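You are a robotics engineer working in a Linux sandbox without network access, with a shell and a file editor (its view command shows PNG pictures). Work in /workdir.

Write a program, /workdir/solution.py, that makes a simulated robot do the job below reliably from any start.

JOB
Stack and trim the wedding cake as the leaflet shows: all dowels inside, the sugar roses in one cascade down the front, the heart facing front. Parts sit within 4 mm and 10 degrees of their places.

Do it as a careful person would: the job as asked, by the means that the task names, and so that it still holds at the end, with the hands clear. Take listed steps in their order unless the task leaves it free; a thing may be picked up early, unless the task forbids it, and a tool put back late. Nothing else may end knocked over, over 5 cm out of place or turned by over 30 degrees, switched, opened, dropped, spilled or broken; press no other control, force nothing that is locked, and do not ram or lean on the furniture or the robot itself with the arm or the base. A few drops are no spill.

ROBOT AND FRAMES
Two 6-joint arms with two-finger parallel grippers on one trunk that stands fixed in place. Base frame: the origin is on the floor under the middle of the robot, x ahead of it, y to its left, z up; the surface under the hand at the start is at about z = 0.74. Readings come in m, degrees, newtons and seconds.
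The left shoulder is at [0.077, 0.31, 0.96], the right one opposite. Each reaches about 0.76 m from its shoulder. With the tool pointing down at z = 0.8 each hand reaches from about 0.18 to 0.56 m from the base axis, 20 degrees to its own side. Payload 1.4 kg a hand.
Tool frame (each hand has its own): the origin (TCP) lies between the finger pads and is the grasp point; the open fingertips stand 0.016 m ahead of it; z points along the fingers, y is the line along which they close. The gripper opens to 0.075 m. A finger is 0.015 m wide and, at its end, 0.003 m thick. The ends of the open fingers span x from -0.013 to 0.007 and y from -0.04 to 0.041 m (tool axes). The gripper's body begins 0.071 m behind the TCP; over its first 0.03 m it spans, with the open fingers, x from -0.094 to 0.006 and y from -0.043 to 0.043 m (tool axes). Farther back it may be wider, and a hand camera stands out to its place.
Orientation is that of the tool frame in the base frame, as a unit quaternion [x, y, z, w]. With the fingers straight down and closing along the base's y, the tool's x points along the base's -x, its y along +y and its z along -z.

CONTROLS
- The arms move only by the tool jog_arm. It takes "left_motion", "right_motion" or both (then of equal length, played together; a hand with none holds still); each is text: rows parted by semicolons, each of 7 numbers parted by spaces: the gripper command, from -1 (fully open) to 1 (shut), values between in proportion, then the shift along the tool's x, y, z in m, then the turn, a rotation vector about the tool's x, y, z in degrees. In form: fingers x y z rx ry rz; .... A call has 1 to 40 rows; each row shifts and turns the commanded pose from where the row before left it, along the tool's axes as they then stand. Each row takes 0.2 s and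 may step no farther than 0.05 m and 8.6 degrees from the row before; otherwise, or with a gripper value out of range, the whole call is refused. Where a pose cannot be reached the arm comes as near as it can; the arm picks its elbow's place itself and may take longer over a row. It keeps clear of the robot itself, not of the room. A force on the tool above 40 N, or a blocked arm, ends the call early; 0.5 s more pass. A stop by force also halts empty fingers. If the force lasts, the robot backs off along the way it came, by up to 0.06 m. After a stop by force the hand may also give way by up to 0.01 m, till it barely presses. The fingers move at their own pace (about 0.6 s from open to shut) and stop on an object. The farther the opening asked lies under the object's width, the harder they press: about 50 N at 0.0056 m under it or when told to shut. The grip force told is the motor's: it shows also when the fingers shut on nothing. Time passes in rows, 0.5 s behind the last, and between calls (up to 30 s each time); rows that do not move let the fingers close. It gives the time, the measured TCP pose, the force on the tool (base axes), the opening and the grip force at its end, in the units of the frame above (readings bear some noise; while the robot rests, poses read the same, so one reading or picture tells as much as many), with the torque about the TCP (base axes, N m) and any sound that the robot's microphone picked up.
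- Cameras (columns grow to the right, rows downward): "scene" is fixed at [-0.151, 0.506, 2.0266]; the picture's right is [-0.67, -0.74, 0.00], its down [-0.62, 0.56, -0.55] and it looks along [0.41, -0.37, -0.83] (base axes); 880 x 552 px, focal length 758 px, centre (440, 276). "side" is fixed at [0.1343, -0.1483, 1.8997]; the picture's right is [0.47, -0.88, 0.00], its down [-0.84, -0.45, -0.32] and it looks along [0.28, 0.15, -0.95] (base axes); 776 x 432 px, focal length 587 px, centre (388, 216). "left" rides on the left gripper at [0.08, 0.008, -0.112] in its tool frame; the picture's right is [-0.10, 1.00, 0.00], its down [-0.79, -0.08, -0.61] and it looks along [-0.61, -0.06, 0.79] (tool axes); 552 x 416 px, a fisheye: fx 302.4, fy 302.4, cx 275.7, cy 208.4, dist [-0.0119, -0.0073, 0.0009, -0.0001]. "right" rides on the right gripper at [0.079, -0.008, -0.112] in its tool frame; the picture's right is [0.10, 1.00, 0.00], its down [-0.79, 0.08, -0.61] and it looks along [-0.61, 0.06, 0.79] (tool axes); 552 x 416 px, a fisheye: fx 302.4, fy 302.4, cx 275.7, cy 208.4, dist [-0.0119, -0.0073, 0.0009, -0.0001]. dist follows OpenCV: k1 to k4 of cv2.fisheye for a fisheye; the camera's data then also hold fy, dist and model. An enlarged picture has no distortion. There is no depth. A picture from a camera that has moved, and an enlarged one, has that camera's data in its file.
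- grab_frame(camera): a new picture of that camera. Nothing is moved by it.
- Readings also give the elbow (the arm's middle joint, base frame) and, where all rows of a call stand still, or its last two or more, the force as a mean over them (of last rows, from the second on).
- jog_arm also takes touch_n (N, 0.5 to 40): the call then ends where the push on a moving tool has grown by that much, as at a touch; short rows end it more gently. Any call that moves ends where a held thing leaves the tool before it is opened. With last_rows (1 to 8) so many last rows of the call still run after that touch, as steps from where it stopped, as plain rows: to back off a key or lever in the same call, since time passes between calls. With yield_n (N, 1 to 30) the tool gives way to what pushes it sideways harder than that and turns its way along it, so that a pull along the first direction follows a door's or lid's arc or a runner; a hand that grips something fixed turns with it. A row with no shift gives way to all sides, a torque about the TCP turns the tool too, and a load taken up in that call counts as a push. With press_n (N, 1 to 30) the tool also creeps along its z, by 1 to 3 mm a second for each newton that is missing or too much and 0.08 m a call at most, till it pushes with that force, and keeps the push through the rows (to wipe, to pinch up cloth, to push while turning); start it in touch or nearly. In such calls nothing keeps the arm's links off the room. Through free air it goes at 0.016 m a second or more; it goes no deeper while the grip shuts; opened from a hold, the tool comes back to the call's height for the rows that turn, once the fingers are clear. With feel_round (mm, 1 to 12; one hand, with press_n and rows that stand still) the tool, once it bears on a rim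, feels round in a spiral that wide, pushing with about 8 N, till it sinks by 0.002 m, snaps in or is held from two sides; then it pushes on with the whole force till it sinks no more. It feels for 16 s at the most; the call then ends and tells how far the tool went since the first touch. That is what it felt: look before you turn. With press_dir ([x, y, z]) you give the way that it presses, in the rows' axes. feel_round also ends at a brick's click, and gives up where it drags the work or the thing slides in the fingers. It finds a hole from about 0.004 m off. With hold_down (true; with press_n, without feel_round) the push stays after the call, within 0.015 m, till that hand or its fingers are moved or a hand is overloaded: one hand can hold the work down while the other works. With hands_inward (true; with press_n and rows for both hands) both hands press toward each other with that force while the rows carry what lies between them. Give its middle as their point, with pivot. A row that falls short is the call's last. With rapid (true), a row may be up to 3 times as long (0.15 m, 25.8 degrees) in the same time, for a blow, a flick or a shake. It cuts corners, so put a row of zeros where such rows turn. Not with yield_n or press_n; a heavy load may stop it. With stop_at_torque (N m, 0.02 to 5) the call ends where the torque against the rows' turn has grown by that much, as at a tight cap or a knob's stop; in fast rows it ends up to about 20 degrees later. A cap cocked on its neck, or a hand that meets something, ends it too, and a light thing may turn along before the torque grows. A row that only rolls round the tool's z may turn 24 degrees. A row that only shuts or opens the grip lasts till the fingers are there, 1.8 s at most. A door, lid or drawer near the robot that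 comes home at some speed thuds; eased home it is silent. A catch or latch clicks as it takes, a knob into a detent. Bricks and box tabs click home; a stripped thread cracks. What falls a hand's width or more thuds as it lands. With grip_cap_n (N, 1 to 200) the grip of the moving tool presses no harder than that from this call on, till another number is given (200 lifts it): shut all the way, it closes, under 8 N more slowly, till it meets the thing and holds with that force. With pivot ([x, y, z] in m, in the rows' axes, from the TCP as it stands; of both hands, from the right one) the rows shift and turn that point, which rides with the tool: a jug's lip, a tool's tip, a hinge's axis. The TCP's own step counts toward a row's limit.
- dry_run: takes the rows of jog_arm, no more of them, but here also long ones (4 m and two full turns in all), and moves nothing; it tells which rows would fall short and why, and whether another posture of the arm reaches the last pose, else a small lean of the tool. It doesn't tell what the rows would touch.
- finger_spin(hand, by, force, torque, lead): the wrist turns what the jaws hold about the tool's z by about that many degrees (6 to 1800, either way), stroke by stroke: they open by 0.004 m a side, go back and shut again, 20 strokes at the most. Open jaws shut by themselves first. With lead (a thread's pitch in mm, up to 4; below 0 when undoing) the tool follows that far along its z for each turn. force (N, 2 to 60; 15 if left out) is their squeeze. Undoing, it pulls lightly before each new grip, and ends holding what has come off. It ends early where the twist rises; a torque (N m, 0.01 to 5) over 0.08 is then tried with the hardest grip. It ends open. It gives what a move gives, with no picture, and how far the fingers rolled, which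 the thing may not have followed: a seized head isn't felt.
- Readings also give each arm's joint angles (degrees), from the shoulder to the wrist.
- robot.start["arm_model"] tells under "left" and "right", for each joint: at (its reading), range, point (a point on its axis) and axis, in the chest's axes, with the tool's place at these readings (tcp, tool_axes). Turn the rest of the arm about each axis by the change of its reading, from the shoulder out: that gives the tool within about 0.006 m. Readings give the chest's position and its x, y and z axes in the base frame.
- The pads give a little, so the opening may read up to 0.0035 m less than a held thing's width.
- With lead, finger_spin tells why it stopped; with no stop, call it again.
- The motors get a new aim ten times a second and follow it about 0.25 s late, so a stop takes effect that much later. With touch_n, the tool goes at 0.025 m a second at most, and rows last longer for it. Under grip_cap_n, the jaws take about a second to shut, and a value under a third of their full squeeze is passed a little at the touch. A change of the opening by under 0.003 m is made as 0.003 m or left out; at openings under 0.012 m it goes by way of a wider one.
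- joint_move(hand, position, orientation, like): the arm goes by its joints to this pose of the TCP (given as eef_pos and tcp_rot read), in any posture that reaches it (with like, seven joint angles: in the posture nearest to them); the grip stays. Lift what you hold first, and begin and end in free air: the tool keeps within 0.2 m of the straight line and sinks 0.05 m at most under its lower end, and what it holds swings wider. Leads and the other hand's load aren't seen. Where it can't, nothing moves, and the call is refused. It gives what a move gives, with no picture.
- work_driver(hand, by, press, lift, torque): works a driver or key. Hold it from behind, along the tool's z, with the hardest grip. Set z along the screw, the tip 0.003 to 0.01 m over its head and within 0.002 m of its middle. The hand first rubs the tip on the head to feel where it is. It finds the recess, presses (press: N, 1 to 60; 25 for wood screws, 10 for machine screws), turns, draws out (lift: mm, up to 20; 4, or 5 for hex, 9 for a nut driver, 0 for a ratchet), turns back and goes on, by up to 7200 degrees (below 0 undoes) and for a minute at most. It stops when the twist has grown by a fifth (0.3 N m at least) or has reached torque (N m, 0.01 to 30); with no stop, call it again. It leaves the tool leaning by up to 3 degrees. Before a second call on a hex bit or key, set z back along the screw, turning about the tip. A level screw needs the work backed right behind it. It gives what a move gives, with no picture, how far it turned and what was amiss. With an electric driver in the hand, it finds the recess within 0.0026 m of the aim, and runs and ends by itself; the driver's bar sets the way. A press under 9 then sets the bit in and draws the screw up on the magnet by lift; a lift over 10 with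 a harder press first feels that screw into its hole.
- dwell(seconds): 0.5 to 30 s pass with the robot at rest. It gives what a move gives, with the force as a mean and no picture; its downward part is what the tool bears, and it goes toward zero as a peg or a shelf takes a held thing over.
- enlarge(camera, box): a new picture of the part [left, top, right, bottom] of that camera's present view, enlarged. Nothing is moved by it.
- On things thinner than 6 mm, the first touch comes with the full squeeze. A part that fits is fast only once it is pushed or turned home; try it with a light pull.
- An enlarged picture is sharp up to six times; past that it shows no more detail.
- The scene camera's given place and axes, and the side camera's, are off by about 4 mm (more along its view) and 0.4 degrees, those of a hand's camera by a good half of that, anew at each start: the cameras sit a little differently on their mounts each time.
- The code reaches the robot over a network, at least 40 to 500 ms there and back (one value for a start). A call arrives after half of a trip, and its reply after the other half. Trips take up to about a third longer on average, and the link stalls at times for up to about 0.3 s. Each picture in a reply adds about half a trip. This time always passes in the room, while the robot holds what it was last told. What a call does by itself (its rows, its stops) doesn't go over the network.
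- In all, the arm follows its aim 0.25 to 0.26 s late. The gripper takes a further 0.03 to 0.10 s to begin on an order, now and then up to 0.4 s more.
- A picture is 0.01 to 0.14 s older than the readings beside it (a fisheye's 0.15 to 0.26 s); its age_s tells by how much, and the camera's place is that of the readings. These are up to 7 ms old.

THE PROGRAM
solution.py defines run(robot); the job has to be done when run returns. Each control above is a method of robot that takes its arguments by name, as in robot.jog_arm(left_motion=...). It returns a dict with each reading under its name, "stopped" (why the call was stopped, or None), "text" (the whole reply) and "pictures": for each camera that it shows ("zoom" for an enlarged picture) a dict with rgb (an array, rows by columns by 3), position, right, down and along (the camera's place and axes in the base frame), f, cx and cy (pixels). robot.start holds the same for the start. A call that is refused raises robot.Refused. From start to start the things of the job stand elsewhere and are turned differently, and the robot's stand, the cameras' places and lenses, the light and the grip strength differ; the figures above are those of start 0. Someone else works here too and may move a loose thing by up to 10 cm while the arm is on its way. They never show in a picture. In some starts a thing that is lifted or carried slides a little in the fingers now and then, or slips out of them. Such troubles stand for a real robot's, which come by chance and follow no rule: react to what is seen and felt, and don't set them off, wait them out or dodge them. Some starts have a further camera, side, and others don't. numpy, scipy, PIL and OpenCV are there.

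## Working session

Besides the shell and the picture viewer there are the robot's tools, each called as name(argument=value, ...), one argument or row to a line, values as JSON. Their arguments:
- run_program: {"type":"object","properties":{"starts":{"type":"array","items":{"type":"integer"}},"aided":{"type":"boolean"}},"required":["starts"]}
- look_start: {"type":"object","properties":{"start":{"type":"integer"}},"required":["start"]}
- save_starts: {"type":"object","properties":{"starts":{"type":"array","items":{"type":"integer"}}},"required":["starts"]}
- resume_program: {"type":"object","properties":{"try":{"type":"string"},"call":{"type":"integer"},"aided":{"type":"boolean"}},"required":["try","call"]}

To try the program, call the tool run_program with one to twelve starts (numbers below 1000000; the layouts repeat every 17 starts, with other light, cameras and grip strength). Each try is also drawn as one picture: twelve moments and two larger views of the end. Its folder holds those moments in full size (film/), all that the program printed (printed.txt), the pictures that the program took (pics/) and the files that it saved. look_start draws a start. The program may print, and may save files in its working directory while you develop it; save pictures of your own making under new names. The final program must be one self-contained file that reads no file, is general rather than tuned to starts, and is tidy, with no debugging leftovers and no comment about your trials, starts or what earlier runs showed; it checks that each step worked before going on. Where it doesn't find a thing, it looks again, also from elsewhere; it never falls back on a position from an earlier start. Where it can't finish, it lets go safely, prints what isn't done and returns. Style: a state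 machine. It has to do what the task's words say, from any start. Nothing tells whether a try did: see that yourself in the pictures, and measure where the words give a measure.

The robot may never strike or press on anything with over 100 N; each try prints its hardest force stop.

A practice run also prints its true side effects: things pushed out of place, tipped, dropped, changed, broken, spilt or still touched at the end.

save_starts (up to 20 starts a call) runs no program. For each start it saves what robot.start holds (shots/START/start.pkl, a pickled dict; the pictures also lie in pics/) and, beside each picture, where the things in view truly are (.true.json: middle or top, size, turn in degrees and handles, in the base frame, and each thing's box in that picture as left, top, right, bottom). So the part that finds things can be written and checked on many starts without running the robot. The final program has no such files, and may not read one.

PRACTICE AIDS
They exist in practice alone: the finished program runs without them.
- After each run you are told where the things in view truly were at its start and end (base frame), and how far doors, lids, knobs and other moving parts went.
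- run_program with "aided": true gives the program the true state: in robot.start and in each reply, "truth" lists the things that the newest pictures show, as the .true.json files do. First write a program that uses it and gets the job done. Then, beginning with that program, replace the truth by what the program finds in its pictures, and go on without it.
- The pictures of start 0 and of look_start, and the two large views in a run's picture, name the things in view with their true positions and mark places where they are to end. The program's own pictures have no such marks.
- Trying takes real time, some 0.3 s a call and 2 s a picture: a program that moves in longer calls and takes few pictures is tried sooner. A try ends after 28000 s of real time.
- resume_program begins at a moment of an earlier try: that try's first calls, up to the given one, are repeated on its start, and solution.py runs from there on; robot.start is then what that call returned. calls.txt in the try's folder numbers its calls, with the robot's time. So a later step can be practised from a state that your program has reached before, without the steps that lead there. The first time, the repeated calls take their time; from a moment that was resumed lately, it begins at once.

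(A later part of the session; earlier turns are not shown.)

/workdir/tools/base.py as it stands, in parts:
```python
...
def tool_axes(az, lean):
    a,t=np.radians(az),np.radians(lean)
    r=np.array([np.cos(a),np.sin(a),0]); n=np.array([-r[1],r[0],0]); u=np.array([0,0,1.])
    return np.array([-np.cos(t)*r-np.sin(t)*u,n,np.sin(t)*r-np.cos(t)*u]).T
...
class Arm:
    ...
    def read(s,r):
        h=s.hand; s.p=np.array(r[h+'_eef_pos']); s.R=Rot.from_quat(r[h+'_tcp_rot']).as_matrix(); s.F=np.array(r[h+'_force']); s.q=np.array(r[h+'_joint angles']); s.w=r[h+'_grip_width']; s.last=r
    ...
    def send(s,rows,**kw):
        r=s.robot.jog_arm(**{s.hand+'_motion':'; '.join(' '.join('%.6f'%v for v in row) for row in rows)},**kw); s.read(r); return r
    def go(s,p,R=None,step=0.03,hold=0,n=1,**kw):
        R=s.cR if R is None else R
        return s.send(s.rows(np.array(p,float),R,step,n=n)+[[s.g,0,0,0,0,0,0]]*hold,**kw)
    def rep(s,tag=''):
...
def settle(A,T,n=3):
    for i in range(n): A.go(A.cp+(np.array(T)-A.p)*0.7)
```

run_program(
  starts=[0],
  aided=true,
)

```text
start 0: the program ran to its end; ended at 381 s after 228 calls; force stops 1, the hardest at 40 N; side effects: tier middle broken; tier top broken; picture: runs/010_start0/film.png
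truly, at the start (base frame, m): long dowel middle [0.578, 0.251, 0.786], turned -82.0 degrees; long dowel middle [0.585, 0.202, 0.786], turned -82.0 degrees; long dowel middle [0.592, 0.152, 0.786], turned -82.0 degrees; long dowel middle [0.599, 0.103, 0.786], turned -82.0 degrees; medium cake tier middle [0.388, 0.21, 0.786], turned 90.0 degrees; short dowel middle [0.532, 0.219, 0.777], turned -82.0 degrees; short dowel middle [0.539, 0.17, 0.777], turned -82.0 degrees; short dowel middle [0.546, 0.12, 0.777], turned -82.0 degrees; small cake tier middle [0.375, -0.352, 0.78], turned -147.0 degrees; blue sugar rose middle [0.599, -0.29, 0.775], turned -96.0 degrees; pink sugar rose middle [0.592, -0.349, 0.775], turned -96.0 degrees; blue sugar rose middle [0.586, -0.409, 0.775], turned -96.0 degrees; pink sugar rose middle [0.542, -0.314, 0.775], turned -96.0 degrees; blue sugar rose middle [0.535, -0.373, 0.775], turned -96.0 degrees; heart topper middle [0.457, -0.537, 0.78], turned 138.0 degrees; sugar flower block middle [0.565, -0.346, 0.754], turned -96.0 degrees
truly, at the end (base frame, m): long dowel middle [0.578, 0.251, 0.786], turned -82.0 degrees; long dowel middle [0.585, 0.202, 0.786], turned -82.0 degrees; long dowel middle [0.592, 0.152, 0.786], turned -82.0 degrees; long dowel middle [0.599, 0.103, 0.786], turned -82.0 degrees; medium cake tier middle [0.317, 0.222, 0.786], turned 91.0 degrees; short dowel middle [0.532, 0.219, 0.777], turned -82.0 degrees; short dowel middle [0.539, 0.17, 0.777], turned -82.0 degrees; short dowel middle [0.546, 0.12, 0.777], turned -82.0 degrees; small cake tier middle [0.275, -0.351, 0.776], turned -144.0 degrees; blue sugar rose middle [0.599, -0.29, 0.775], turned -96.0 degrees; pink sugar rose middle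 [0.592, -0.349, 0.775], turned -96.0 degrees; blue sugar rose middle [0.586, -0.409, 0.775], turned -96.0 degrees; pink sugar rose middle [0.542, -0.314, 0.775], turned -96.0 degrees; blue sugar rose middle [0.535, -0.373, 0.775], turned -96.0 degrees; heart topper middle [0.457, -0.537, 0.78], turned 138.0 degrees; dowel block middle [0.564, 0.173, 0.754], turned -82.0 degrees
l pos 0.01| w 10.0 f 0.0 z 801  t61.6| w 10.0 f 0.0 z 802 | w 10.0 f 0.1 z 802 | w 10.0 f 0.0 z 842 (0.776, 0, [0.085, 0.085])| w 10.0 f 0.1 z 804 
small cap 3| w 7.6 f 20.6 z 803  t81.0| w 7.4 f 19.0 z 803 | w 7.2 f 18.8 z 803 | w 6.0 f 6.6 z 840 (0.813, 3, [0.085, 0.085])| w 6.0 f 6.6 z 803 
small cap 4| w 6.6 f 5.0 z 803  t101.0| w 6.6 f 4.2 z 803 | w 6.6 f 4.7 z 803 | w 6.4 f 3.7 z 841 (0.813, 2, [0.085, 0.085])| w 6.6 f 4.8 z 803 
small cap 5| w 5.6 f 7.3 z 803  t121.3| w 5.6 f 6.9 z 803 | w 5.6 f 7.3 z 803 | w 5.6 f 6.4 z 841 (0.813, 2, [0.085, 0.085])| w 5.6 f 7.3 z 803 
small cap 5| w 6.8 f 6.9 z 803  t140.6| w 6.8 f 5.1 z 803 | w 6.6 f 5.5 z 803 | w 4.8 f 6.0 z 842 (0.814, 2, [0.085, 0.085])| w 5.0 f 7.0 z 804 
small cap 6| w 4.8 f 6.8 z 806  t160.6| w 4.8 f 6.8 z 807 | w 4.8 f 6.9 z 807 | w 4.8 f 6.8 z 852 (0.822, 1, [0.085, 0.085])| w 4.8 f 7.2 z 810 
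small both 6| w 9.2 f 0.0 z 804  t179.1| w 9.2 f 0.1 z 804 | w 9.2 f 0.0 z 804 | w 9.2 f 0.0 z 852 (0.776, 0, [0.085, 0.085])| w 9.2 f 0.1 z 812 
medium pos 0.0115| w 11.6 f 0.4 z 821  t202.8| w 11.6 f 0.4 z 821 | w 11.6 f 0.2 z 821 | w 11.6 f 0.1 z 864 (0.786, 0, [0.14, 0.14])| w 11.6 f 0.1 z 832 
medium pos 0.011| w 10.8 f 2.0 z 821  t219.5| w 10.8 f 1.3 z 821 | w 10.8 f 1.8 z 821 | w 10.4 f 0.1 z 864 (0.786, 0, [0.14, 0.14])| w 10.4 f 0.1 z 826 
medium pos 0.0105| w 13.2 f 0.0 z 822  t235.6| w 10.4 f 1.4 z 822 | w 10.4 f 1.5 z 822 | w 10.2 f 0.1 z 867 (0.786, 0, [0.14, 0.14])| w 10.2 f 0.1 z 828 
medium pos 0.01| w 10.4 f 0.0 z 822  t252.1| w 10.4 f 0.5 z 822 | w 10.4 f 0.2 z 822 | w 10.4 f 0.1 z 865 (0.786, 0, [0.14, 0.14])| w 10.4 f 0.5 z 832 
medium cap 3| w 9.4 f 1.6 z 820  t271.2| w 9.2 f 2.2 z 820 | w 9.2 f 1.6 z 820 | w 0.0 f 38.5 z 858 (0.786, 0, [0.14, 0.14])| w 0.0 f 39.2 z 818 
medium cap 4| w 6.4 f 5.7 z 818  t290.3| w 6.6 f 6.4 z 818 | w 6.6 f 6.8 z 818 | w 6.4 f 6.9 z 856 (0.823, 3, [0.14, 0.14])| w 6.4 f 6.6 z 819 
medium cap 5| w 5.6 f 5.6 z 822  t309.7| w 5.6 f 6.0 z 822 | w 5.6 f 5.4 z 822 | w 5.6 f 6.0 z 856 (0.819, 3, [0.14, 0.14])| w 5.8 f 6.3 z 823 
medium cap 5| w 5.0 f 4.4 z 824  t329.8| w 5.2 f 5.7 z 824 | w 5.2 f 6.0 z 824 | w 5.2 f 5.6 z 857 (0.817, 2, [0.14, 0.14])| w 5.2 f 6.6 z 824 
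medium cap 6| w 4.8 f 8.0 z 821  t349.0| w 4.8 f 7.6 z 821 | w 4.8 f 7.0 z 821 | w 4.8 f 7.3 z 856 (0.82, 3, [0.14, 0.14])| w 4.8 f 8.1 z 822 
medium both 6| w 8.6 f 0.1 z 821  t368.3| w 8.6 f 0.0 z 821 | w 8.6 f 0.1 z 821 | w 8.6 f 0.0 z 866 (0.786, 0, [0.14, 0.14])| w 8.6 f 0.6 z 829
```

```bash
cd /workdir; R=$(ls -d runs/* | tail -1); cat $R/printed.txt | cut -c1-300 | head -24
```

```text
small pos 0.0115| w 12.0 f 4.3 z 810  t11.4| w 12.0 f 4.7 z 810 | w 12.0 f 4.2 z 810 | w 11.6 f 1.6 z 820 (0.785, 0, [0.085, 0.085])| w 12.4 f 7.0 z 801 
small pos 0.011| w 11.0 f 0.0 z 802  t27.0| w 11.0 f 0.0 z 802 | w 11.0 f 0.1 z 803 | w 11.0 f 0.0 z 846 (0.776, 0, [0.085, 0.085])| w 11.0 f 0.1 z 814 
small pos 0.0105| w 10.8 f 0.0 z 801  t44.6| w 11.0 f 0.0 z 801 | w 11.0 f 0.1 z 801 | w 11.0 f 0.1 z 838 (0.776, 0, [0.085, 0.085])| w 11.0 f 0.0 z 802 
small pos 0.01| w 10.0 f 0.0 z 801  t61.6| w 10.0 f 0.0 z 802 | w 10.0 f 0.1 z 802 | w 10.0 f 0.0 z 842 (0.776, 0, [0.085, 0.085])| w 10.0 f 0.1 z 804 
small cap 3| w 7.6 f 20.6 z 803  t81.0| w 7.4 f 19.0 z 803 | w 7.2 f 18.8 z 803 | w 6.0 f 6.6 z 840 (0.813, 3, [0.085, 0.085])| w 6.0 f 6.6 z 803 
small cap 4| w 6.6 f 5.0 z 803  t101.0| w 6.6 f 4.2 z 803 | w 6.6 f 4.7 z 803 | w 6.4 f 3.7 z 841 (0.813, 2, [0.085, 0.085])| w 6.6 f 4.8 z 803 
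small cap 5| w 5.6 f 7.3 z 803  t121.3| w 5.6 f 6.9 z 803 | w 5.6 f 7.3 z 803 | w 5.6 f 6.4 z 841 (0.813, 2, [0.085, 0.085])| w 5.6 f 7.3 z 803 
small cap 5| w 6.8 f 6.9 z 803  t140.6| w 6.8 f 5.1 z 803 | w 6.6 f 5.5 z 803 | w 4.8 f 6.0 z 842 (0.814, 2, [0.085, 0.085])| w 5.0 f 7.0 z 804 
small cap 6| w 4.8 f 6.8 z 806  t160.6| w 4.8 f 6.8 z 807 | w 4.8 f 6.9 z 807 | w 4.8 f 6.8 z 852 (0.822, 1, [0.085, 0.085])| w 4.8 f 7.2 z 810 
small both 6| w 9.2 f 0.0 z 804  t179.1| w 9.2 f 0.1 z 804 | w 9.2 f 0.0 z 804 | w 9.2 f 0.0 z 852 (0.776, 0, [0.085, 0.085])| w 9.2 f 0.1 z 812 
medium pos 0.0115| w 11.6 f 0.4 z 821  t202.8| w 11.6 f 0.4 z 821 | w 11.6 f 0.2 z 821 | w 11.6 f 0.1 z 864 (0.786, 0, [0.14, 0.14])| w 11.6 f 0.1 z 832 
medium pos 0.011| w 10.8 f 2.0 z 821  t219.5| w 10.8 f 1.3 z 821 | w 10.8 f 1.8 z 821 | w 10.4 f 0.1 z 864 (0.786, 0, [0.14, 0.14])| w 10.4 f 0.1 z 826 
medium pos 0.0105| w 13.2 f 0.0 z 822  t235.6| w 10.4 f 1.4 z 822 | w 10.4 f 1.5 z 822 | w 10.2 f 0.1 z 867 (0.786, 0, [0.14, 0.14])| w 10.2 f 0.1 z 828 
medium pos 0.01| w 10.4 f 0.0 z 822  t252.1| w 10.4 f 0.5 z 822 | w 10.4 f 0.2 z 822 | w 10.4 f 0.1 z 865 (0.786, 0, [0.14, 0.14])| w 10.4 f 0.5 z 832 
medium cap 3| w 9.4 f 1.6 z 820  t271.2| w 9.2 f 2.2 z 820 | w 9.2 f 1.6 z 820 | w 0.0 f 38.5 z 858 (0.786, 0, [0.14, 0.14])| w 0.0 f 39.2 z 818 
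medium cap 4| w 6.4 f 5.7 z 818  t290.3| w 6.6 f 6.4 z 818 | w 6.6 f 6.8 z 818 | w 6.4 f 6.9 z 856 (0.823, 3, [0.14, 0.14])| w 6.4 f 6.6 z 819 
medium cap 5| w 5.6 f 5.6 z 822  t309.7| w 5.6 f 6.0 z 822 | w 5.6 f 5.4 z 822 | w 5.6 f 6.0 z 856 (0.819, 3, [0.14, 0.14])| w 5.8 f 6.3 z 823 
medium cap 5| w 5.0 f 4.4 z 824  t329.8| w 5.2 f 5.7 z 824 | w 5.2 f 6.0 z 824 | w 5.2 f 5.6 z 857 (0.817, 2, [0.14, 0.14])| w 5.2 f 6.6 z 824 
medium cap 6| w 4.8 f 8.0 z 821  t349.0| w 4.8 f 7.6 z 821 | w 4.8 f 7.0 z 821 | w 4.8 f 7.3 z 856 (0.82, 3, [0.14, 0.14])| w 4.8 f 8.1 z 822 
medium both 6| w 8.6 f 0.1 z 821  t368.3| w 8.6 f 0.0 z 821 | w 8.6 f 0.1 z 821 | w 8.6 f 0.0 z 866 (0.786, 0, [0.14, 0.14])| w 8.6 f 0.6 z 829 
```

```bash
cd /workdir; python3 - <<'E'
s=open('tools/base.py').read()
s=s.replace("s.read(r); return r","s.read(r)\n        if r['stopped'] or np.linalg.norm(s.p-s.cp)>0.045:\n            print('RESYNC',r['stopped'],s.p-s.cp); s.cp,s.cR=s.p.copy(),s.R.copy()\n        return r")
open('tools/base.py','w').write(s)
E
cat > tools/e1.py <<'E'
def run(robot):
    import os
    n=int(os.getcwd().split('start')[-1])//17
    L=Arm(robot,'left'); Q=Arm(robot,'right')
    def st(A,name=None):
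        t=[x for x in A.last['truth'] if name and name in x['name']]
        return '| w %.1f f %.1f %s'%(A.w*1000,A.last[A.hand+'_finger_force'],(A.p[2],t[0]['centre'][2],t[0]['tilt']) if t else '')
    def G(w): return 1-2*w/0.075
    mode,v=[('cap',3),('cap',4),('cap',5),('cap',6),('cap',7),('pos',0.010),('pos',0.009),('both',5)][n]
    for A,name,az,z in ((Q,'small',33,0.812),(L,'medium',0,0.824)):
        t=[x for x in robot.start['truth'] if name in x['name']][0]
        P=np.array(t['centre'][:2]+[z]); az=(t['yaw']+45)%90-45
        A.g=G(0.026); A.go(P+[0,0,0.1],tool_axes(az,25)); robot.grab_frame(camera=A.hand)
        A.go(P+[0,0,0.005],step=0.02); settle(A,P,2); robot.enlarge(camera=A.hand,box=[126,0,426,300])
        s='%s %s %s'%(name,mode,v)
        if mode=='pos': A.g=G(v); A.go(A.cp,n=8)
        elif mode=='cap': A.g=1; A.go(A.cp,n=12,grip_cap_n=v)
        else: A.g=G(0.009); A.go(A.cp,n=12,grip_cap_n=v)
        s+=st(A)
        A.read(robot.dwell(seconds=1)); s+=st(A)
        A.read(robot.dwell(seconds=3)); s+=st(A); robot.enlarge(camera=A.hand,box=[126,0,426,300])
        A.go(A.cp,n=2); s+=st(A)
        c=A.cp.copy()
        A.go(A.cp+[0,0,0.05],step=0.008,hold=5); s+=st(A,name)
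        A.read(robot.dwell(seconds=10)); s+=st(A,name); robot.enlarge(camera=A.hand,box=[126,0,426,300])
        A.go(c+[0,0,0.005],step=0.008); s+=st(A)
        print(s)
        A.g=G(0.04); A.go(A.cp,n=2); robot.enlarge(camera=A.hand,box=[126,0,426,300]); A.go(A.cp+[0,0,0.1])
E
cat tools/base.py tools/e1.py > solution.py
```

```text
(no output)
```

run_program(
  starts=[0,17,34,51,68,85,102,119],
  aided=true,
)

```text
start 0: the program ran to its end; ended at 79 s after 36 calls; force stops 0; side effects: tier top broken; picture: runs/011_start0/film.png
truly, at the start (base frame, m): long dowel middle [0.578, 0.251, 0.786], turned -82.0 degrees; long dowel middle [0.585, 0.202, 0.786], turned -82.0 degrees; long dowel middle [0.592, 0.152, 0.786], turned -82.0 degrees; long dowel middle [0.599, 0.103, 0.786], turned -82.0 degrees; medium cake tier middle [0.388, 0.21, 0.786], turned 90.0 degrees; short dowel middle [0.532, 0.219, 0.777], turned -82.0 degrees; short dowel middle [0.539, 0.17, 0.777], turned -82.0 degrees; short dowel middle [0.546, 0.12, 0.777], turned -82.0 degrees; small cake tier middle [0.375, -0.352, 0.78], turned -147.0 degrees; blue sugar rose middle [0.599, -0.29, 0.775], turned -96.0 degrees; pink sugar rose middle [0.592, -0.349, 0.775], turned -96.0 degrees; blue sugar rose middle [0.586, -0.409, 0.775], turned -96.0 degrees; pink sugar rose middle [0.542, -0.314, 0.775], turned -96.0 degrees; blue sugar rose middle [0.535, -0.373, 0.775], turned -96.0 degrees; heart topper middle [0.457, -0.537, 0.78], turned 138.0 degrees; sugar flower block middle [0.565, -0.346, 0.754], turned -96.0 degrees
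truly, at the end (base frame, m): long dowel middle [0.578, 0.251, 0.786], turned -82.0 degrees; long dowel middle [0.585, 0.202, 0.786], turned -82.0 degrees; long dowel middle [0.592, 0.152, 0.786], turned -82.0 degrees; long dowel middle [0.599, 0.103, 0.786], turned -82.0 degrees; medium cake tier middle [0.367, 0.214, 0.786], turned 92.0 degrees; short dowel middle [0.532, 0.219, 0.777], turned -82.0 degrees; short dowel middle [0.539, 0.17, 0.777], turned -82.0 degrees; short dowel middle [0.546, 0.12, 0.777], turned -82.0 degrees; small cake tier middle [0.37, -0.352, 0.78], turned -146.0 degrees; blue sugar rose middle [0.599, -0.29, 0.775], turned -96.0 degrees; pink sugar rose middle [0.592, -0.349, 0.775], turned -96.0 degrees; blue sugar rose middle [0.586, -0.409, 0.775], turned -96.0 degrees; pink sugar rose middle [0.542, -0.314, 0.775], turned -96.0 degrees; blue sugar rose middle [0.535, -0.373, 0.775], turned -96.0 degrees; heart topper middle [0.457, -0.537, 0.78], turned 138.0 degrees; sugar flower block middle [0.565, -0.346, 0.754], turned -96.0 degrees
small cap 3| w 8.4 f 34.7 | w 6.0 f 4.6 | w 6.2 f 6.2 | w 6.2 f 6.0 | w 6.2 f 6.0 (np.float64(0.848), 0.816, 2)| w 6.2 f 6.1 (np.float64(0.8491), 0.817, 1)| w 6.2 f 5.9 
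RESYNC stopped in row 12 (left hand): the held thing left the tool; the commanded pose is now the measured one [-0.0047  0.002  -0.005 ]
medium cap 3| w 10.6 f 3.4 | w 10.6 f 3.3 | w 10.6 f 3.2 | w 10.6 f 3.8 | w 0.0 f 28.4 (np.float64(0.8651), 0.786, 0)| w 0.0 f 29.3 (np.float64(0.8651), 0.786, 0)| w 0.0 f 29.2

start 17: the program ran to its end; ended at 70 s after 36 calls; force stops 0; side effects: tier top broken; picture: runs/011_start17/film.png
truly, at the start (base frame, m): long dowel middle [0.578, 0.251, 0.786], turned -82.0 degrees; long dowel middle [0.585, 0.202, 0.786], turned -82.0 degrees; long dowel middle [0.592, 0.152, 0.786], turned -82.0 degrees; long dowel middle [0.599, 0.103, 0.786], turned -82.0 degrees; medium cake tier middle [0.388, 0.21, 0.786], turned 90.0 degrees; short dowel middle [0.532, 0.219, 0.777], turned -82.0 degrees; short dowel middle [0.539, 0.17, 0.777], turned -82.0 degrees; short dowel middle [0.546, 0.12, 0.777], turned -82.0 degrees; small cake tier middle [0.375, -0.352, 0.78], turned -147.0 degrees; blue sugar rose middle [0.599, -0.29, 0.775], turned -96.0 degrees; pink sugar rose middle [0.592, -0.349, 0.775], turned -96.0 degrees; blue sugar rose middle [0.586, -0.409, 0.775], turned -96.0 degrees; pink sugar rose middle [0.542, -0.314, 0.775], turned -96.0 degrees; blue sugar rose middle [0.535, -0.373, 0.775], turned -96.0 degrees; heart topper middle [0.457, -0.537, 0.78], turned 138.0 degrees; sugar flower block middle [0.565, -0.346, 0.754], turned -96.0 degrees
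truly, at the end (base frame, m): long dowel middle [0.578, 0.251, 0.786], turned -82.0 degrees; long dowel middle [0.585, 0.202, 0.786], turned -82.0 degrees; long dowel middle [0.592, 0.152, 0.786], turned -82.0 degrees; long dowel middle [0.599, 0.103, 0.786], turned -82.0 degrees; medium cake tier middle [0.381, 0.211, 0.786], turned 91.0 degrees; short dowel middle [0.532, 0.219, 0.777], turned -82.0 degrees; short dowel middle [0.539, 0.17, 0.777], turned -82.0 degrees; short dowel middle [0.546, 0.12, 0.777], turned -82.0 degrees; small cake tier middle [0.372, -0.353, 0.78], turned -147.0 degrees; blue sugar rose middle [0.599, -0.29, 0.775], turned -96.0 degrees; pink sugar rose middle [0.592, -0.349, 0.775], turned -96.0 degrees; blue sugar rose middle [0.586, -0.409, 0.775], turned -96.0 degrees; pink sugar rose middle [0.542, -0.314, 0.775], turned -96.0 degrees; blue sugar rose middle [0.535, -0.373, 0.775], turned -96.0 degrees; heart topper middle [0.457, -0.537, 0.78], turned 138.0 degrees; dowel block middle [0.564, 0.173, 0.754], turned -82.0 degrees
small cap 4| w 10.8 f 3.6 | w 10.8 f 3.7 | w 10.8 f 3.4 | w 10.8 f 3.6 | w 5.9 f 5.2 (np.float64(0.8487), 0.815, 1)| w 5.9 f 5.1 (np.float64(0.8494), 0.816, 1)| w 6.0 f 5.5 
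medium cap 4| w 10.1 f 5.5 | w 10.1 f 6.2 | w 10.1 f 5.5 | w 10.1 f 5.3 | w 9.9 f 4.8 (np.float64(0.8504), 0.807, 0)| w 9.9 f 4.1 (np.float64(0.8513), 0.807, 1)| w 10.1 f 5.0

start 34: the program ran to its end; ended at 67 s after 36 calls; force stops 0; side effects: none; picture: runs/011_start34/film.png
truly, at the start (base frame, m): long dowel middle [0.578, 0.251, 0.786], turned -82.0 degrees; long dowel middle [0.585, 0.202, 0.786], turned -82.0 degrees; long dowel middle [0.592, 0.152, 0.786], turned -82.0 degrees; long dowel middle [0.599, 0.103, 0.786], turned -82.0 degrees; medium cake tier middle [0.388, 0.21, 0.786], turned 90.0 degrees; short dowel middle [0.532, 0.219, 0.777], turned -82.0 degrees; short dowel middle [0.539, 0.17, 0.777], turned -82.0 degrees; short dowel middle [0.546, 0.12, 0.777], turned -82.0 degrees; small cake tier middle [0.375, -0.352, 0.78], turned -147.0 degrees; blue sugar rose middle [0.599, -0.29, 0.775], turned -96.0 degrees; pink sugar rose middle [0.592, -0.349, 0.775], turned -96.0 degrees; blue sugar rose middle [0.586, -0.409, 0.775], turned -96.0 degrees; pink sugar rose middle [0.542, -0.314, 0.775], turned -96.0 degrees; blue sugar rose middle [0.535, -0.373, 0.775], turned -96.0 degrees; heart topper middle [0.457, -0.537, 0.78], turned 138.0 degrees; sugar flower block middle [0.565, -0.346, 0.754], turned -96.0 degrees
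truly, at the end (base frame, m): long dowel middle [0.578, 0.251, 0.786], turned -82.0 degrees; long dowel middle [0.585, 0.202, 0.786], turned -82.0 degrees; long dowel middle [0.592, 0.152, 0.786], turned -82.0 degrees; long dowel middle [0.599, 0.103, 0.786], turned -82.0 degrees; medium cake tier middle [0.37, 0.22, 0.786], turned 91.0 degrees; short dowel middle [0.532, 0.219, 0.777], turned -82.0 degrees; short dowel middle [0.539, 0.17, 0.777], turned -82.0 degrees; short dowel middle [0.546, 0.12, 0.777], turned -82.0 degrees; small cake tier middle [0.371, -0.352, 0.78], turned -147.0 degrees; blue sugar rose middle [0.599, -0.29, 0.775], turned -96.0 degrees; pink sugar rose middle [0.592, -0.349, 0.775], turned -96.0 degrees; blue sugar rose middle [0.586, -0.409, 0.775], turned -96.0 degrees; pink sugar rose middle [0.542, -0.314, 0.775], turned -96.0 degrees; blue sugar rose middle [0.535, -0.373, 0.775], turned -96.0 degrees; heart topper middle [0.457, -0.537, 0.78], turned 138.0 degrees; dowel block middle [0.564, 0.173, 0.754], turned -82.0 degrees
small cap 5| w 10.2 f 5.3 | w 10.2 f 5.2 | w 10.2 f 4.9 | w 10.2 f 5.1 | w 10.2 f 4.2 (np.float64(0.8484), 0.815, 1)| w 10.2 f 3.4 (np.float64(0.8494), 0.816, 1)| w 10.2 f 3.6 
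RESYNC stopped in row 12 (left hand): the held thing left the tool; the commanded pose is now the measured one [-0.0062  0.0018 -0.0066]
medium cap 5| w 10.9 f 3.4 | w 10.9 f 2.7 | w 10.9 f 2.9 | w 10.9 f 3.0 | w 0.0 f 23.4 (np.float64(0.8637), 0.786, 0)| w 0.0 f 23.2 (np.float64(0.8634), 0.786, 0)| w 0.0 f 22.8

start 51: the program ran to its end; ended at 80 s after 36 calls; force stops 0; side effects: tier middle broken; tier top broken; picture: runs/011_start51/film.png
truly, at the start (base frame, m): long dowel middle [0.578, 0.251, 0.786], turned -82.0 degrees; long dowel middle [0.585, 0.202, 0.786], turned -82.0 degrees; long dowel middle [0.592, 0.152, 0.786], turned -82.0 degrees; long dowel middle [0.599, 0.103, 0.786], turned -82.0 degrees; medium cake tier middle [0.388, 0.21, 0.786], turned 90.0 degrees; short dowel middle [0.532, 0.219, 0.777], turned -82.0 degrees; short dowel middle [0.539, 0.17, 0.777], turned -82.0 degrees; short dowel middle [0.546, 0.12, 0.777], turned -82.0 degrees; small cake tier middle [0.375, -0.352, 0.78], turned -147.0 degrees; blue sugar rose middle [0.599, -0.29, 0.775], turned -96.0 degrees; pink sugar rose middle [0.592, -0.349, 0.775], turned -96.0 degrees; blue sugar rose middle [0.586, -0.409, 0.775], turned -96.0 degrees; pink sugar rose middle [0.542, -0.314, 0.775], turned -96.0 degrees; blue sugar rose middle [0.535, -0.373, 0.775], turned -96.0 degrees; heart topper middle [0.457, -0.537, 0.78], turned 138.0 degrees; sugar flower block middle [0.565, -0.346, 0.754], turned -96.0 degrees
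truly, at the end (base frame, m): long dowel middle [0.578, 0.251, 0.786], turned -82.0 degrees; long dowel middle [0.585, 0.202, 0.786], turned -82.0 degrees; long dowel middle [0.592, 0.152, 0.786], turned -82.0 degrees; long dowel middle [0.599, 0.103, 0.786], turned -82.0 degrees; medium cake tier middle [0.376, 0.212, 0.786], turned 91.0 degrees; short dowel middle [0.532, 0.219, 0.777], turned -82.0 degrees; short dowel middle [0.539, 0.17, 0.777], turned -82.0 degrees; short dowel middle [0.546, 0.12, 0.777], turned -82.0 degrees; small cake tier middle [0.371, -0.353, 0.78], turned -145.0 degrees; blue sugar rose middle [0.599, -0.29, 0.775], turned -96.0 degrees; pink sugar rose middle [0.592, -0.349, 0.775], turned -96.0 degrees; blue sugar rose middle [0.586, -0.409, 0.775], turned -96.0 degrees; pink sugar rose middle [0.542, -0.314, 0.775], turned -96.0 degrees; blue sugar rose middle [0.535, -0.373, 0.775], turned -96.0 degrees; heart topper middle [0.457, -0.537, 0.78], turned 138.0 degrees; sugar flower block middle [0.565, -0.346, 0.754], turned -96.0 degrees
small cap 6| w 6.3 f 29.3 | w 6.3 f 6.4 | w 6.3 f 6.2 | w 6.3 f 6.2 | w 6.3 f 6.2 (np.float64(0.8485), 0.817, 2)| w 6.3 f 6.4 (np.float64(0.8493), 0.818, 2)| w 6.3 f 6.2 
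medium cap 6| w 9.5 f 16.0 | w 6.1 f 26.1 | w 6.3 f 6.8 | w 6.3 f 7.3 | w 6.3 f 6.6 (np.float64(0.8512), 0.811, 2)| w 6.3 f 6.8 (np.float64(0.8522), 0.812, 1)| w 6.3 f 6.7

start 68: the program ran to its end; ended at 81 s after 36 calls; force stops 0; side effects: tier middle broken; tier top broken; picture: runs/011_start68/film.png
truly, at the start (base frame, m): long dowel middle [0.578, 0.251, 0.786], turned -82.0 degrees; long dowel middle [0.585, 0.202, 0.786], turned -82.0 degrees; long dowel middle [0.592, 0.152, 0.786], turned -82.0 degrees; long dowel middle [0.599, 0.103, 0.786], turned -82.0 degrees; medium cake tier middle [0.388, 0.21, 0.786], turned 90.0 degrees; short dowel middle [0.532, 0.219, 0.777], turned -82.0 degrees; short dowel middle [0.539, 0.17, 0.777], turned -82.0 degrees; short dowel middle [0.546, 0.12, 0.777], turned -82.0 degrees; small cake tier middle [0.375, -0.352, 0.78], turned -147.0 degrees; blue sugar rose middle [0.599, -0.29, 0.775], turned -96.0 degrees; pink sugar rose middle [0.592, -0.349, 0.775], turned -96.0 degrees; blue sugar rose middle [0.586, -0.409, 0.775], turned -96.0 degrees; pink sugar rose middle [0.542, -0.314, 0.775], turned -96.0 degrees; blue sugar rose middle [0.535, -0.373, 0.775], turned -96.0 degrees; heart topper middle [0.457, -0.537, 0.78], turned 138.0 degrees; sugar flower block middle [0.565, -0.346, 0.754], turned -96.0 degrees
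truly, at the end (base frame, m): long dowel middle [0.578, 0.251, 0.786], turned -82.0 degrees; long dowel middle [0.585, 0.202, 0.786], turned -82.0 degrees; long dowel middle [0.592, 0.152, 0.786], turned -82.0 degrees; long dowel middle [0.599, 0.103, 0.786], turned -82.0 degrees; medium cake tier middle [0.375, 0.214, 0.786], turned 91.0 degrees; short dowel middle [0.532, 0.219, 0.777], turned -82.0 degrees; short dowel middle [0.539, 0.17, 0.777], turned -82.0 degrees; short dowel middle [0.546, 0.12, 0.777], turned -82.0 degrees; small cake tier middle [0.372, -0.355, 0.78], turned -145.0 degrees; blue sugar rose middle [0.599, -0.29, 0.775], turned -96.0 degrees; pink sugar rose middle [0.592, -0.349, 0.775], turned -96.0 degrees; blue sugar rose middle [0.586, -0.409, 0.775], turned -96.0 degrees; pink sugar rose middle [0.542, -0.314, 0.775], turned -96.0 degrees; blue sugar rose middle [0.535, -0.373, 0.775], turned -96.0 degrees; heart topper middle [0.457, -0.537, 0.78], turned 138.0 degrees; dowel block middle [0.564, 0.173, 0.754], turned -82.0 degrees
small cap 7| w 5.7 f 4.0 | w 6.2 f 6.2 | w 6.2 f 5.9 | w 6.2 f 6.5 | w 6.2 f 6.2 (np.float64(0.8511), 0.82, 2)| w 6.2 f 6.3 (np.float64(0.8522), 0.82, 2)| w 6.2 f 6.1 
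medium cap 7| w 7.3 f 27.7 | w 6.2 f 5.3 | w 6.2 f 6.9 | w 6.2 f 6.9 | w 6.2 f 6.1 (np.float64(0.8521), 0.813, 2)| w 6.2 f 6.2 (np.float64(0.8531), 0.814, 1)| w 6.2 f 6.5

start 85: the program ran to its end; ended at 68 s after 36 calls; force stops 0; side effects: tier middle broken; picture: runs/011_start85/film.png
truly, at the start (base frame, m): long dowel middle [0.578, 0.251, 0.786], turned -82.0 degrees; long dowel middle [0.585, 0.202, 0.786], turned -82.0 degrees; long dowel middle [0.592, 0.152, 0.786], turned -82.0 degrees; long dowel middle [0.599, 0.103, 0.786], turned -82.0 degrees; medium cake tier middle [0.388, 0.21, 0.786], turned 90.0 degrees; short dowel middle [0.532, 0.219, 0.777], turned -82.0 degrees; short dowel middle [0.539, 0.17, 0.777], turned -82.0 degrees; short dowel middle [0.546, 0.12, 0.777], turned -82.0 degrees; small cake tier middle [0.375, -0.352, 0.78], turned -147.0 degrees; blue sugar rose middle [0.599, -0.29, 0.775], turned -96.0 degrees; pink sugar rose middle [0.592, -0.349, 0.775], turned -96.0 degrees; blue sugar rose middle [0.586, -0.409, 0.775], turned -96.0 degrees; pink sugar rose middle [0.542, -0.314, 0.775], turned -96.0 degrees; blue sugar rose middle [0.535, -0.373, 0.775], turned -96.0 degrees; heart topper middle [0.457, -0.537, 0.78], turned 138.0 degrees; sugar flower block middle [0.565, -0.346, 0.754], turned -96.0 degrees
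truly, at the end (base frame, m): long dowel middle [0.578, 0.251, 0.786], turned -82.0 degrees; long dowel middle [0.585, 0.202, 0.786], turned -82.0 degrees; long dowel middle [0.592, 0.152, 0.786], turned -82.0 degrees; long dowel middle [0.599, 0.103, 0.786], turned -82.0 degrees; medium cake tier middle [0.389, 0.21, 0.786], turned 91.0 degrees; short dowel middle [0.532, 0.219, 0.777], turned -82.0 degrees; short dowel middle [0.539, 0.17, 0.777], turned -82.0 degrees; short dowel middle [0.546, 0.12, 0.777], turned -82.0 degrees; small cake tier middle [0.367, -0.349, 0.78], turned -147.0 degrees; blue sugar rose middle [0.599, -0.29, 0.775], turned -96.0 degrees; pink sugar rose middle [0.592, -0.349, 0.775], turned -96.0 degrees; blue sugar rose middle [0.586, -0.409, 0.775], turned -96.0 degrees; pink sugar rose middle [0.542, -0.314, 0.775], turned -96.0 degrees; blue sugar rose middle [0.535, -0.373, 0.775], turned -96.0 degrees; heart topper middle [0.457, -0.537, 0.78], turned 138.0 degrees; sugar flower block middle [0.565, -0.346, 0.754], turned -96.0 degrees
RESYNC stopped in row 4 (right hand): the held thing left the tool; the commanded pose is now the measured one [-0.0102  0.0004 -0.0376]
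small pos 0.01| w 10.3 f 5.8 | w 10.3 f 6.1 | w 10.3 f 6.1 | w 10.3 f 6.3 | w 10.0 f 4.2 (np.float64(0.8208), 0.787, 1)| w 10.0 f 4.5 (np.float64(0.8205), 0.787, 2)| w 10.1 f 5.0 
RESYNC stopped in row 7 (left hand): the held thing left the tool; the commanded pose is now the measured one [0.0027 0.0003 0.0056]
medium pos 0.01| w 12.5 f 0.1 | w 9.0 f 1.7 | w 9.4 f 0.1 | w 9.4 f 0.0 | w 9.4 f 0.1 (np.float64(0.8676), 0.786, 0)| w 9.4 f 0.0 (np.float64(0.8689), 0.786, 0)| w 9.4 f 0.2

start 102: the program ran to its end; ended at 71 s after 36 calls; force stops 0; side effects: tier middle broken; tier top broken; picture: runs/011_start102/film.png
truly, at the start (base frame, m): long dowel middle [0.578, 0.251, 0.786], turned -82.0 degrees; long dowel middle [0.585, 0.202, 0.786], turned -82.0 degrees; long dowel middle [0.592, 0.152, 0.786], turned -82.0 degrees; long dowel middle [0.599, 0.103, 0.786], turned -82.0 degrees; medium cake tier middle [0.388, 0.21, 0.786], turned 90.0 degrees; short dowel middle [0.532, 0.219, 0.777], turned -82.0 degrees; short dowel middle [0.539, 0.17, 0.777], turned -82.0 degrees; short dowel middle [0.546, 0.12, 0.777], turned -82.0 degrees; small cake tier middle [0.375, -0.352, 0.78], turned -147.0 degrees; blue sugar rose middle [0.599, -0.29, 0.775], turned -96.0 degrees; pink sugar rose middle [0.592, -0.349, 0.775], turned -96.0 degrees; blue sugar rose middle [0.586, -0.409, 0.775], turned -96.0 degrees; pink sugar rose middle [0.542, -0.314, 0.775], turned -96.0 degrees; blue sugar rose middle [0.535, -0.373, 0.775], turned -96.0 degrees; heart topper middle [0.457, -0.537, 0.78], turned 138.0 degrees; sugar flower block middle [0.565, -0.346, 0.754], turned -96.0 degrees
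truly, at the end (base frame, m): long dowel middle [0.578, 0.251, 0.786], turned -82.0 degrees; long dowel middle [0.585, 0.202, 0.786], turned -82.0 degrees; long dowel middle [0.592, 0.152, 0.786], turned -82.0 degrees; long dowel middle [0.599, 0.103, 0.786], turned -82.0 degrees; medium cake tier middle [0.389, 0.208, 0.786], turned 91.0 degrees; short dowel middle [0.532, 0.219, 0.777], turned -82.0 degrees; short dowel middle [0.539, 0.17, 0.777], turned -82.0 degrees; short dowel middle [0.546, 0.12, 0.777], turned -82.0 degrees; small cake tier middle [0.376, -0.357, 0.78], turned -147.0 degrees; blue sugar rose middle [0.599, -0.29, 0.775], turned -96.0 degrees; pink sugar rose middle [0.592, -0.349, 0.775], turned -96.0 degrees; blue sugar rose middle [0.586, -0.409, 0.775], turned -96.0 degrees; pink sugar rose middle [0.542, -0.314, 0.775], turned -96.0 degrees; blue sugar rose middle [0.535, -0.373, 0.775], turned -96.0 degrees; heart topper middle [0.457, -0.537, 0.78], turned 138.0 degrees; dowel block middle [0.564, 0.173, 0.754], turned -82.0 degrees
RESYNC stopped in row 5 (right hand): the held thing left the tool; the commanded pose is now the measured one [ 0.0012 -0.0021  0.0029]
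small pos 0.009| w 9.1 f 1.9 | w 9.5 f 4.0 | w 9.5 f 3.5 | w 9.5 f 3.7 | w 9.3 f 3.4 (np.float64(0.8519), 0.82, 1)| w 9.3 f 3.7 (np.float64(0.8528), 0.821, 1)| w 9.3 f 3.2 
RESYNC stopped in row 1 (left hand): the held thing left the tool; the commanded pose is now the measured one [ 0.0029 -0.0015  0.0045]
medium pos 0.009| w 9.7 f 8.6 | w 7.3 f 43.2 | w 8.9 f 0.1 | w 8.9 f 0.8 | w 8.8 f 0.1 (np.float64(0.8672), 0.786, 0)| w 8.8 f 0.1 (np.float64(0.8682), 0.786, 0)| w 8.8 f 0.6

start 119: the program ran to its end; ended at 77 s after 36 calls; force stops 0; side effects: tier top broken; picture: runs/011_start119/film.png
truly, at the start (base frame, m): long dowel middle [0.578, 0.251, 0.786], turned -82.0 degrees; long dowel middle [0.585, 0.202, 0.786], turned -82.0 degrees; long dowel middle [0.592, 0.152, 0.786], turned -82.0 degrees; long dowel middle [0.599, 0.103, 0.786], turned -82.0 degrees; medium cake tier middle [0.388, 0.21, 0.786], turned 90.0 degrees; short dowel middle [0.532, 0.219, 0.777], turned -82.0 degrees; short dowel middle [0.539, 0.17, 0.777], turned -82.0 degrees; short dowel middle [0.546, 0.12, 0.777], turned -82.0 degrees; small cake tier middle [0.375, -0.352, 0.78], turned -147.0 degrees; blue sugar rose middle [0.599, -0.29, 0.775], turned -96.0 degrees; pink sugar rose middle [0.592, -0.349, 0.775], turned -96.0 degrees; blue sugar rose middle [0.586, -0.409, 0.775], turned -96.0 degrees; pink sugar rose middle [0.542, -0.314, 0.775], turned -96.0 degrees; blue sugar rose middle [0.535, -0.373, 0.775], turned -96.0 degrees; heart topper middle [0.457, -0.537, 0.78], turned 138.0 degrees; sugar flower block middle [0.565, -0.346, 0.754], turned -96.0 degrees
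truly, at the end (base frame, m): long dowel middle [0.578, 0.251, 0.786], turned -82.0 degrees; long dowel middle [0.585, 0.202, 0.786], turned -82.0 degrees; long dowel middle [0.592, 0.152, 0.786], turned -82.0 degrees; long dowel middle [0.599, 0.103, 0.786], turned -82.0 degrees; medium cake tier middle [0.369, 0.216, 0.786], turned 92.0 degrees; short dowel middle [0.532, 0.219, 0.777], turned -82.0 degrees; short dowel middle [0.539, 0.17, 0.777], turned -82.0 degrees; short dowel middle [0.546, 0.12, 0.777], turned -82.0 degrees; small cake tier middle [0.367, -0.352, 0.78], turned -146.0 degrees; blue sugar rose middle [0.599, -0.29, 0.775], turned -96.0 degrees; pink sugar rose middle [0.592, -0.349, 0.775], turned -96.0 degrees; blue sugar rose middle [0.586, -0.409, 0.775], turned -96.0 degrees; pink sugar rose middle [0.542, -0.314, 0.775], turned -96.0 degrees; blue sugar rose middle [0.535, -0.373, 0.775], turned -96.0 degrees; heart topper middle [0.457, -0.537, 0.78], turned 138.0 degrees; sugar flower block middle [0.565, -0.346, 0.754], turned -96.0 degrees
RESYNC stopped in row 9 (right hand): the held thing left the tool; the commanded pose is now the measured one [ 0.0016 -0.0004  0.0032]
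small both 5| w 7.6 f 19.3 | w 9.5 f 1.1 | w 9.5 f 1.5 | w 9.1 f 0.6 | w 9.1 f 0.0 (np.float64(0.8552), 0.78, 0)| w 9.1 f 0.1 (np.float64(0.8562), 0.78, 0)| w 9.1 f 0.0 
RESYNC stopped in row 1 (left hand): the held thing left the tool; the commanded pose is now the measured one [-0.0096  0.003   0.0325]
medium both 5| w 10.3 f 4.4 | w 10.3 f 4.3 | w 10.3 f 4.3 | w 10.3 f 4.3 | w 10.3 f 4.5 (np.float64(0.8503), 0.801, 0)| w 9.5 f 0.0 (np.float64(0.8569), 0.786, 0)| w 9.5 f 0.0
```

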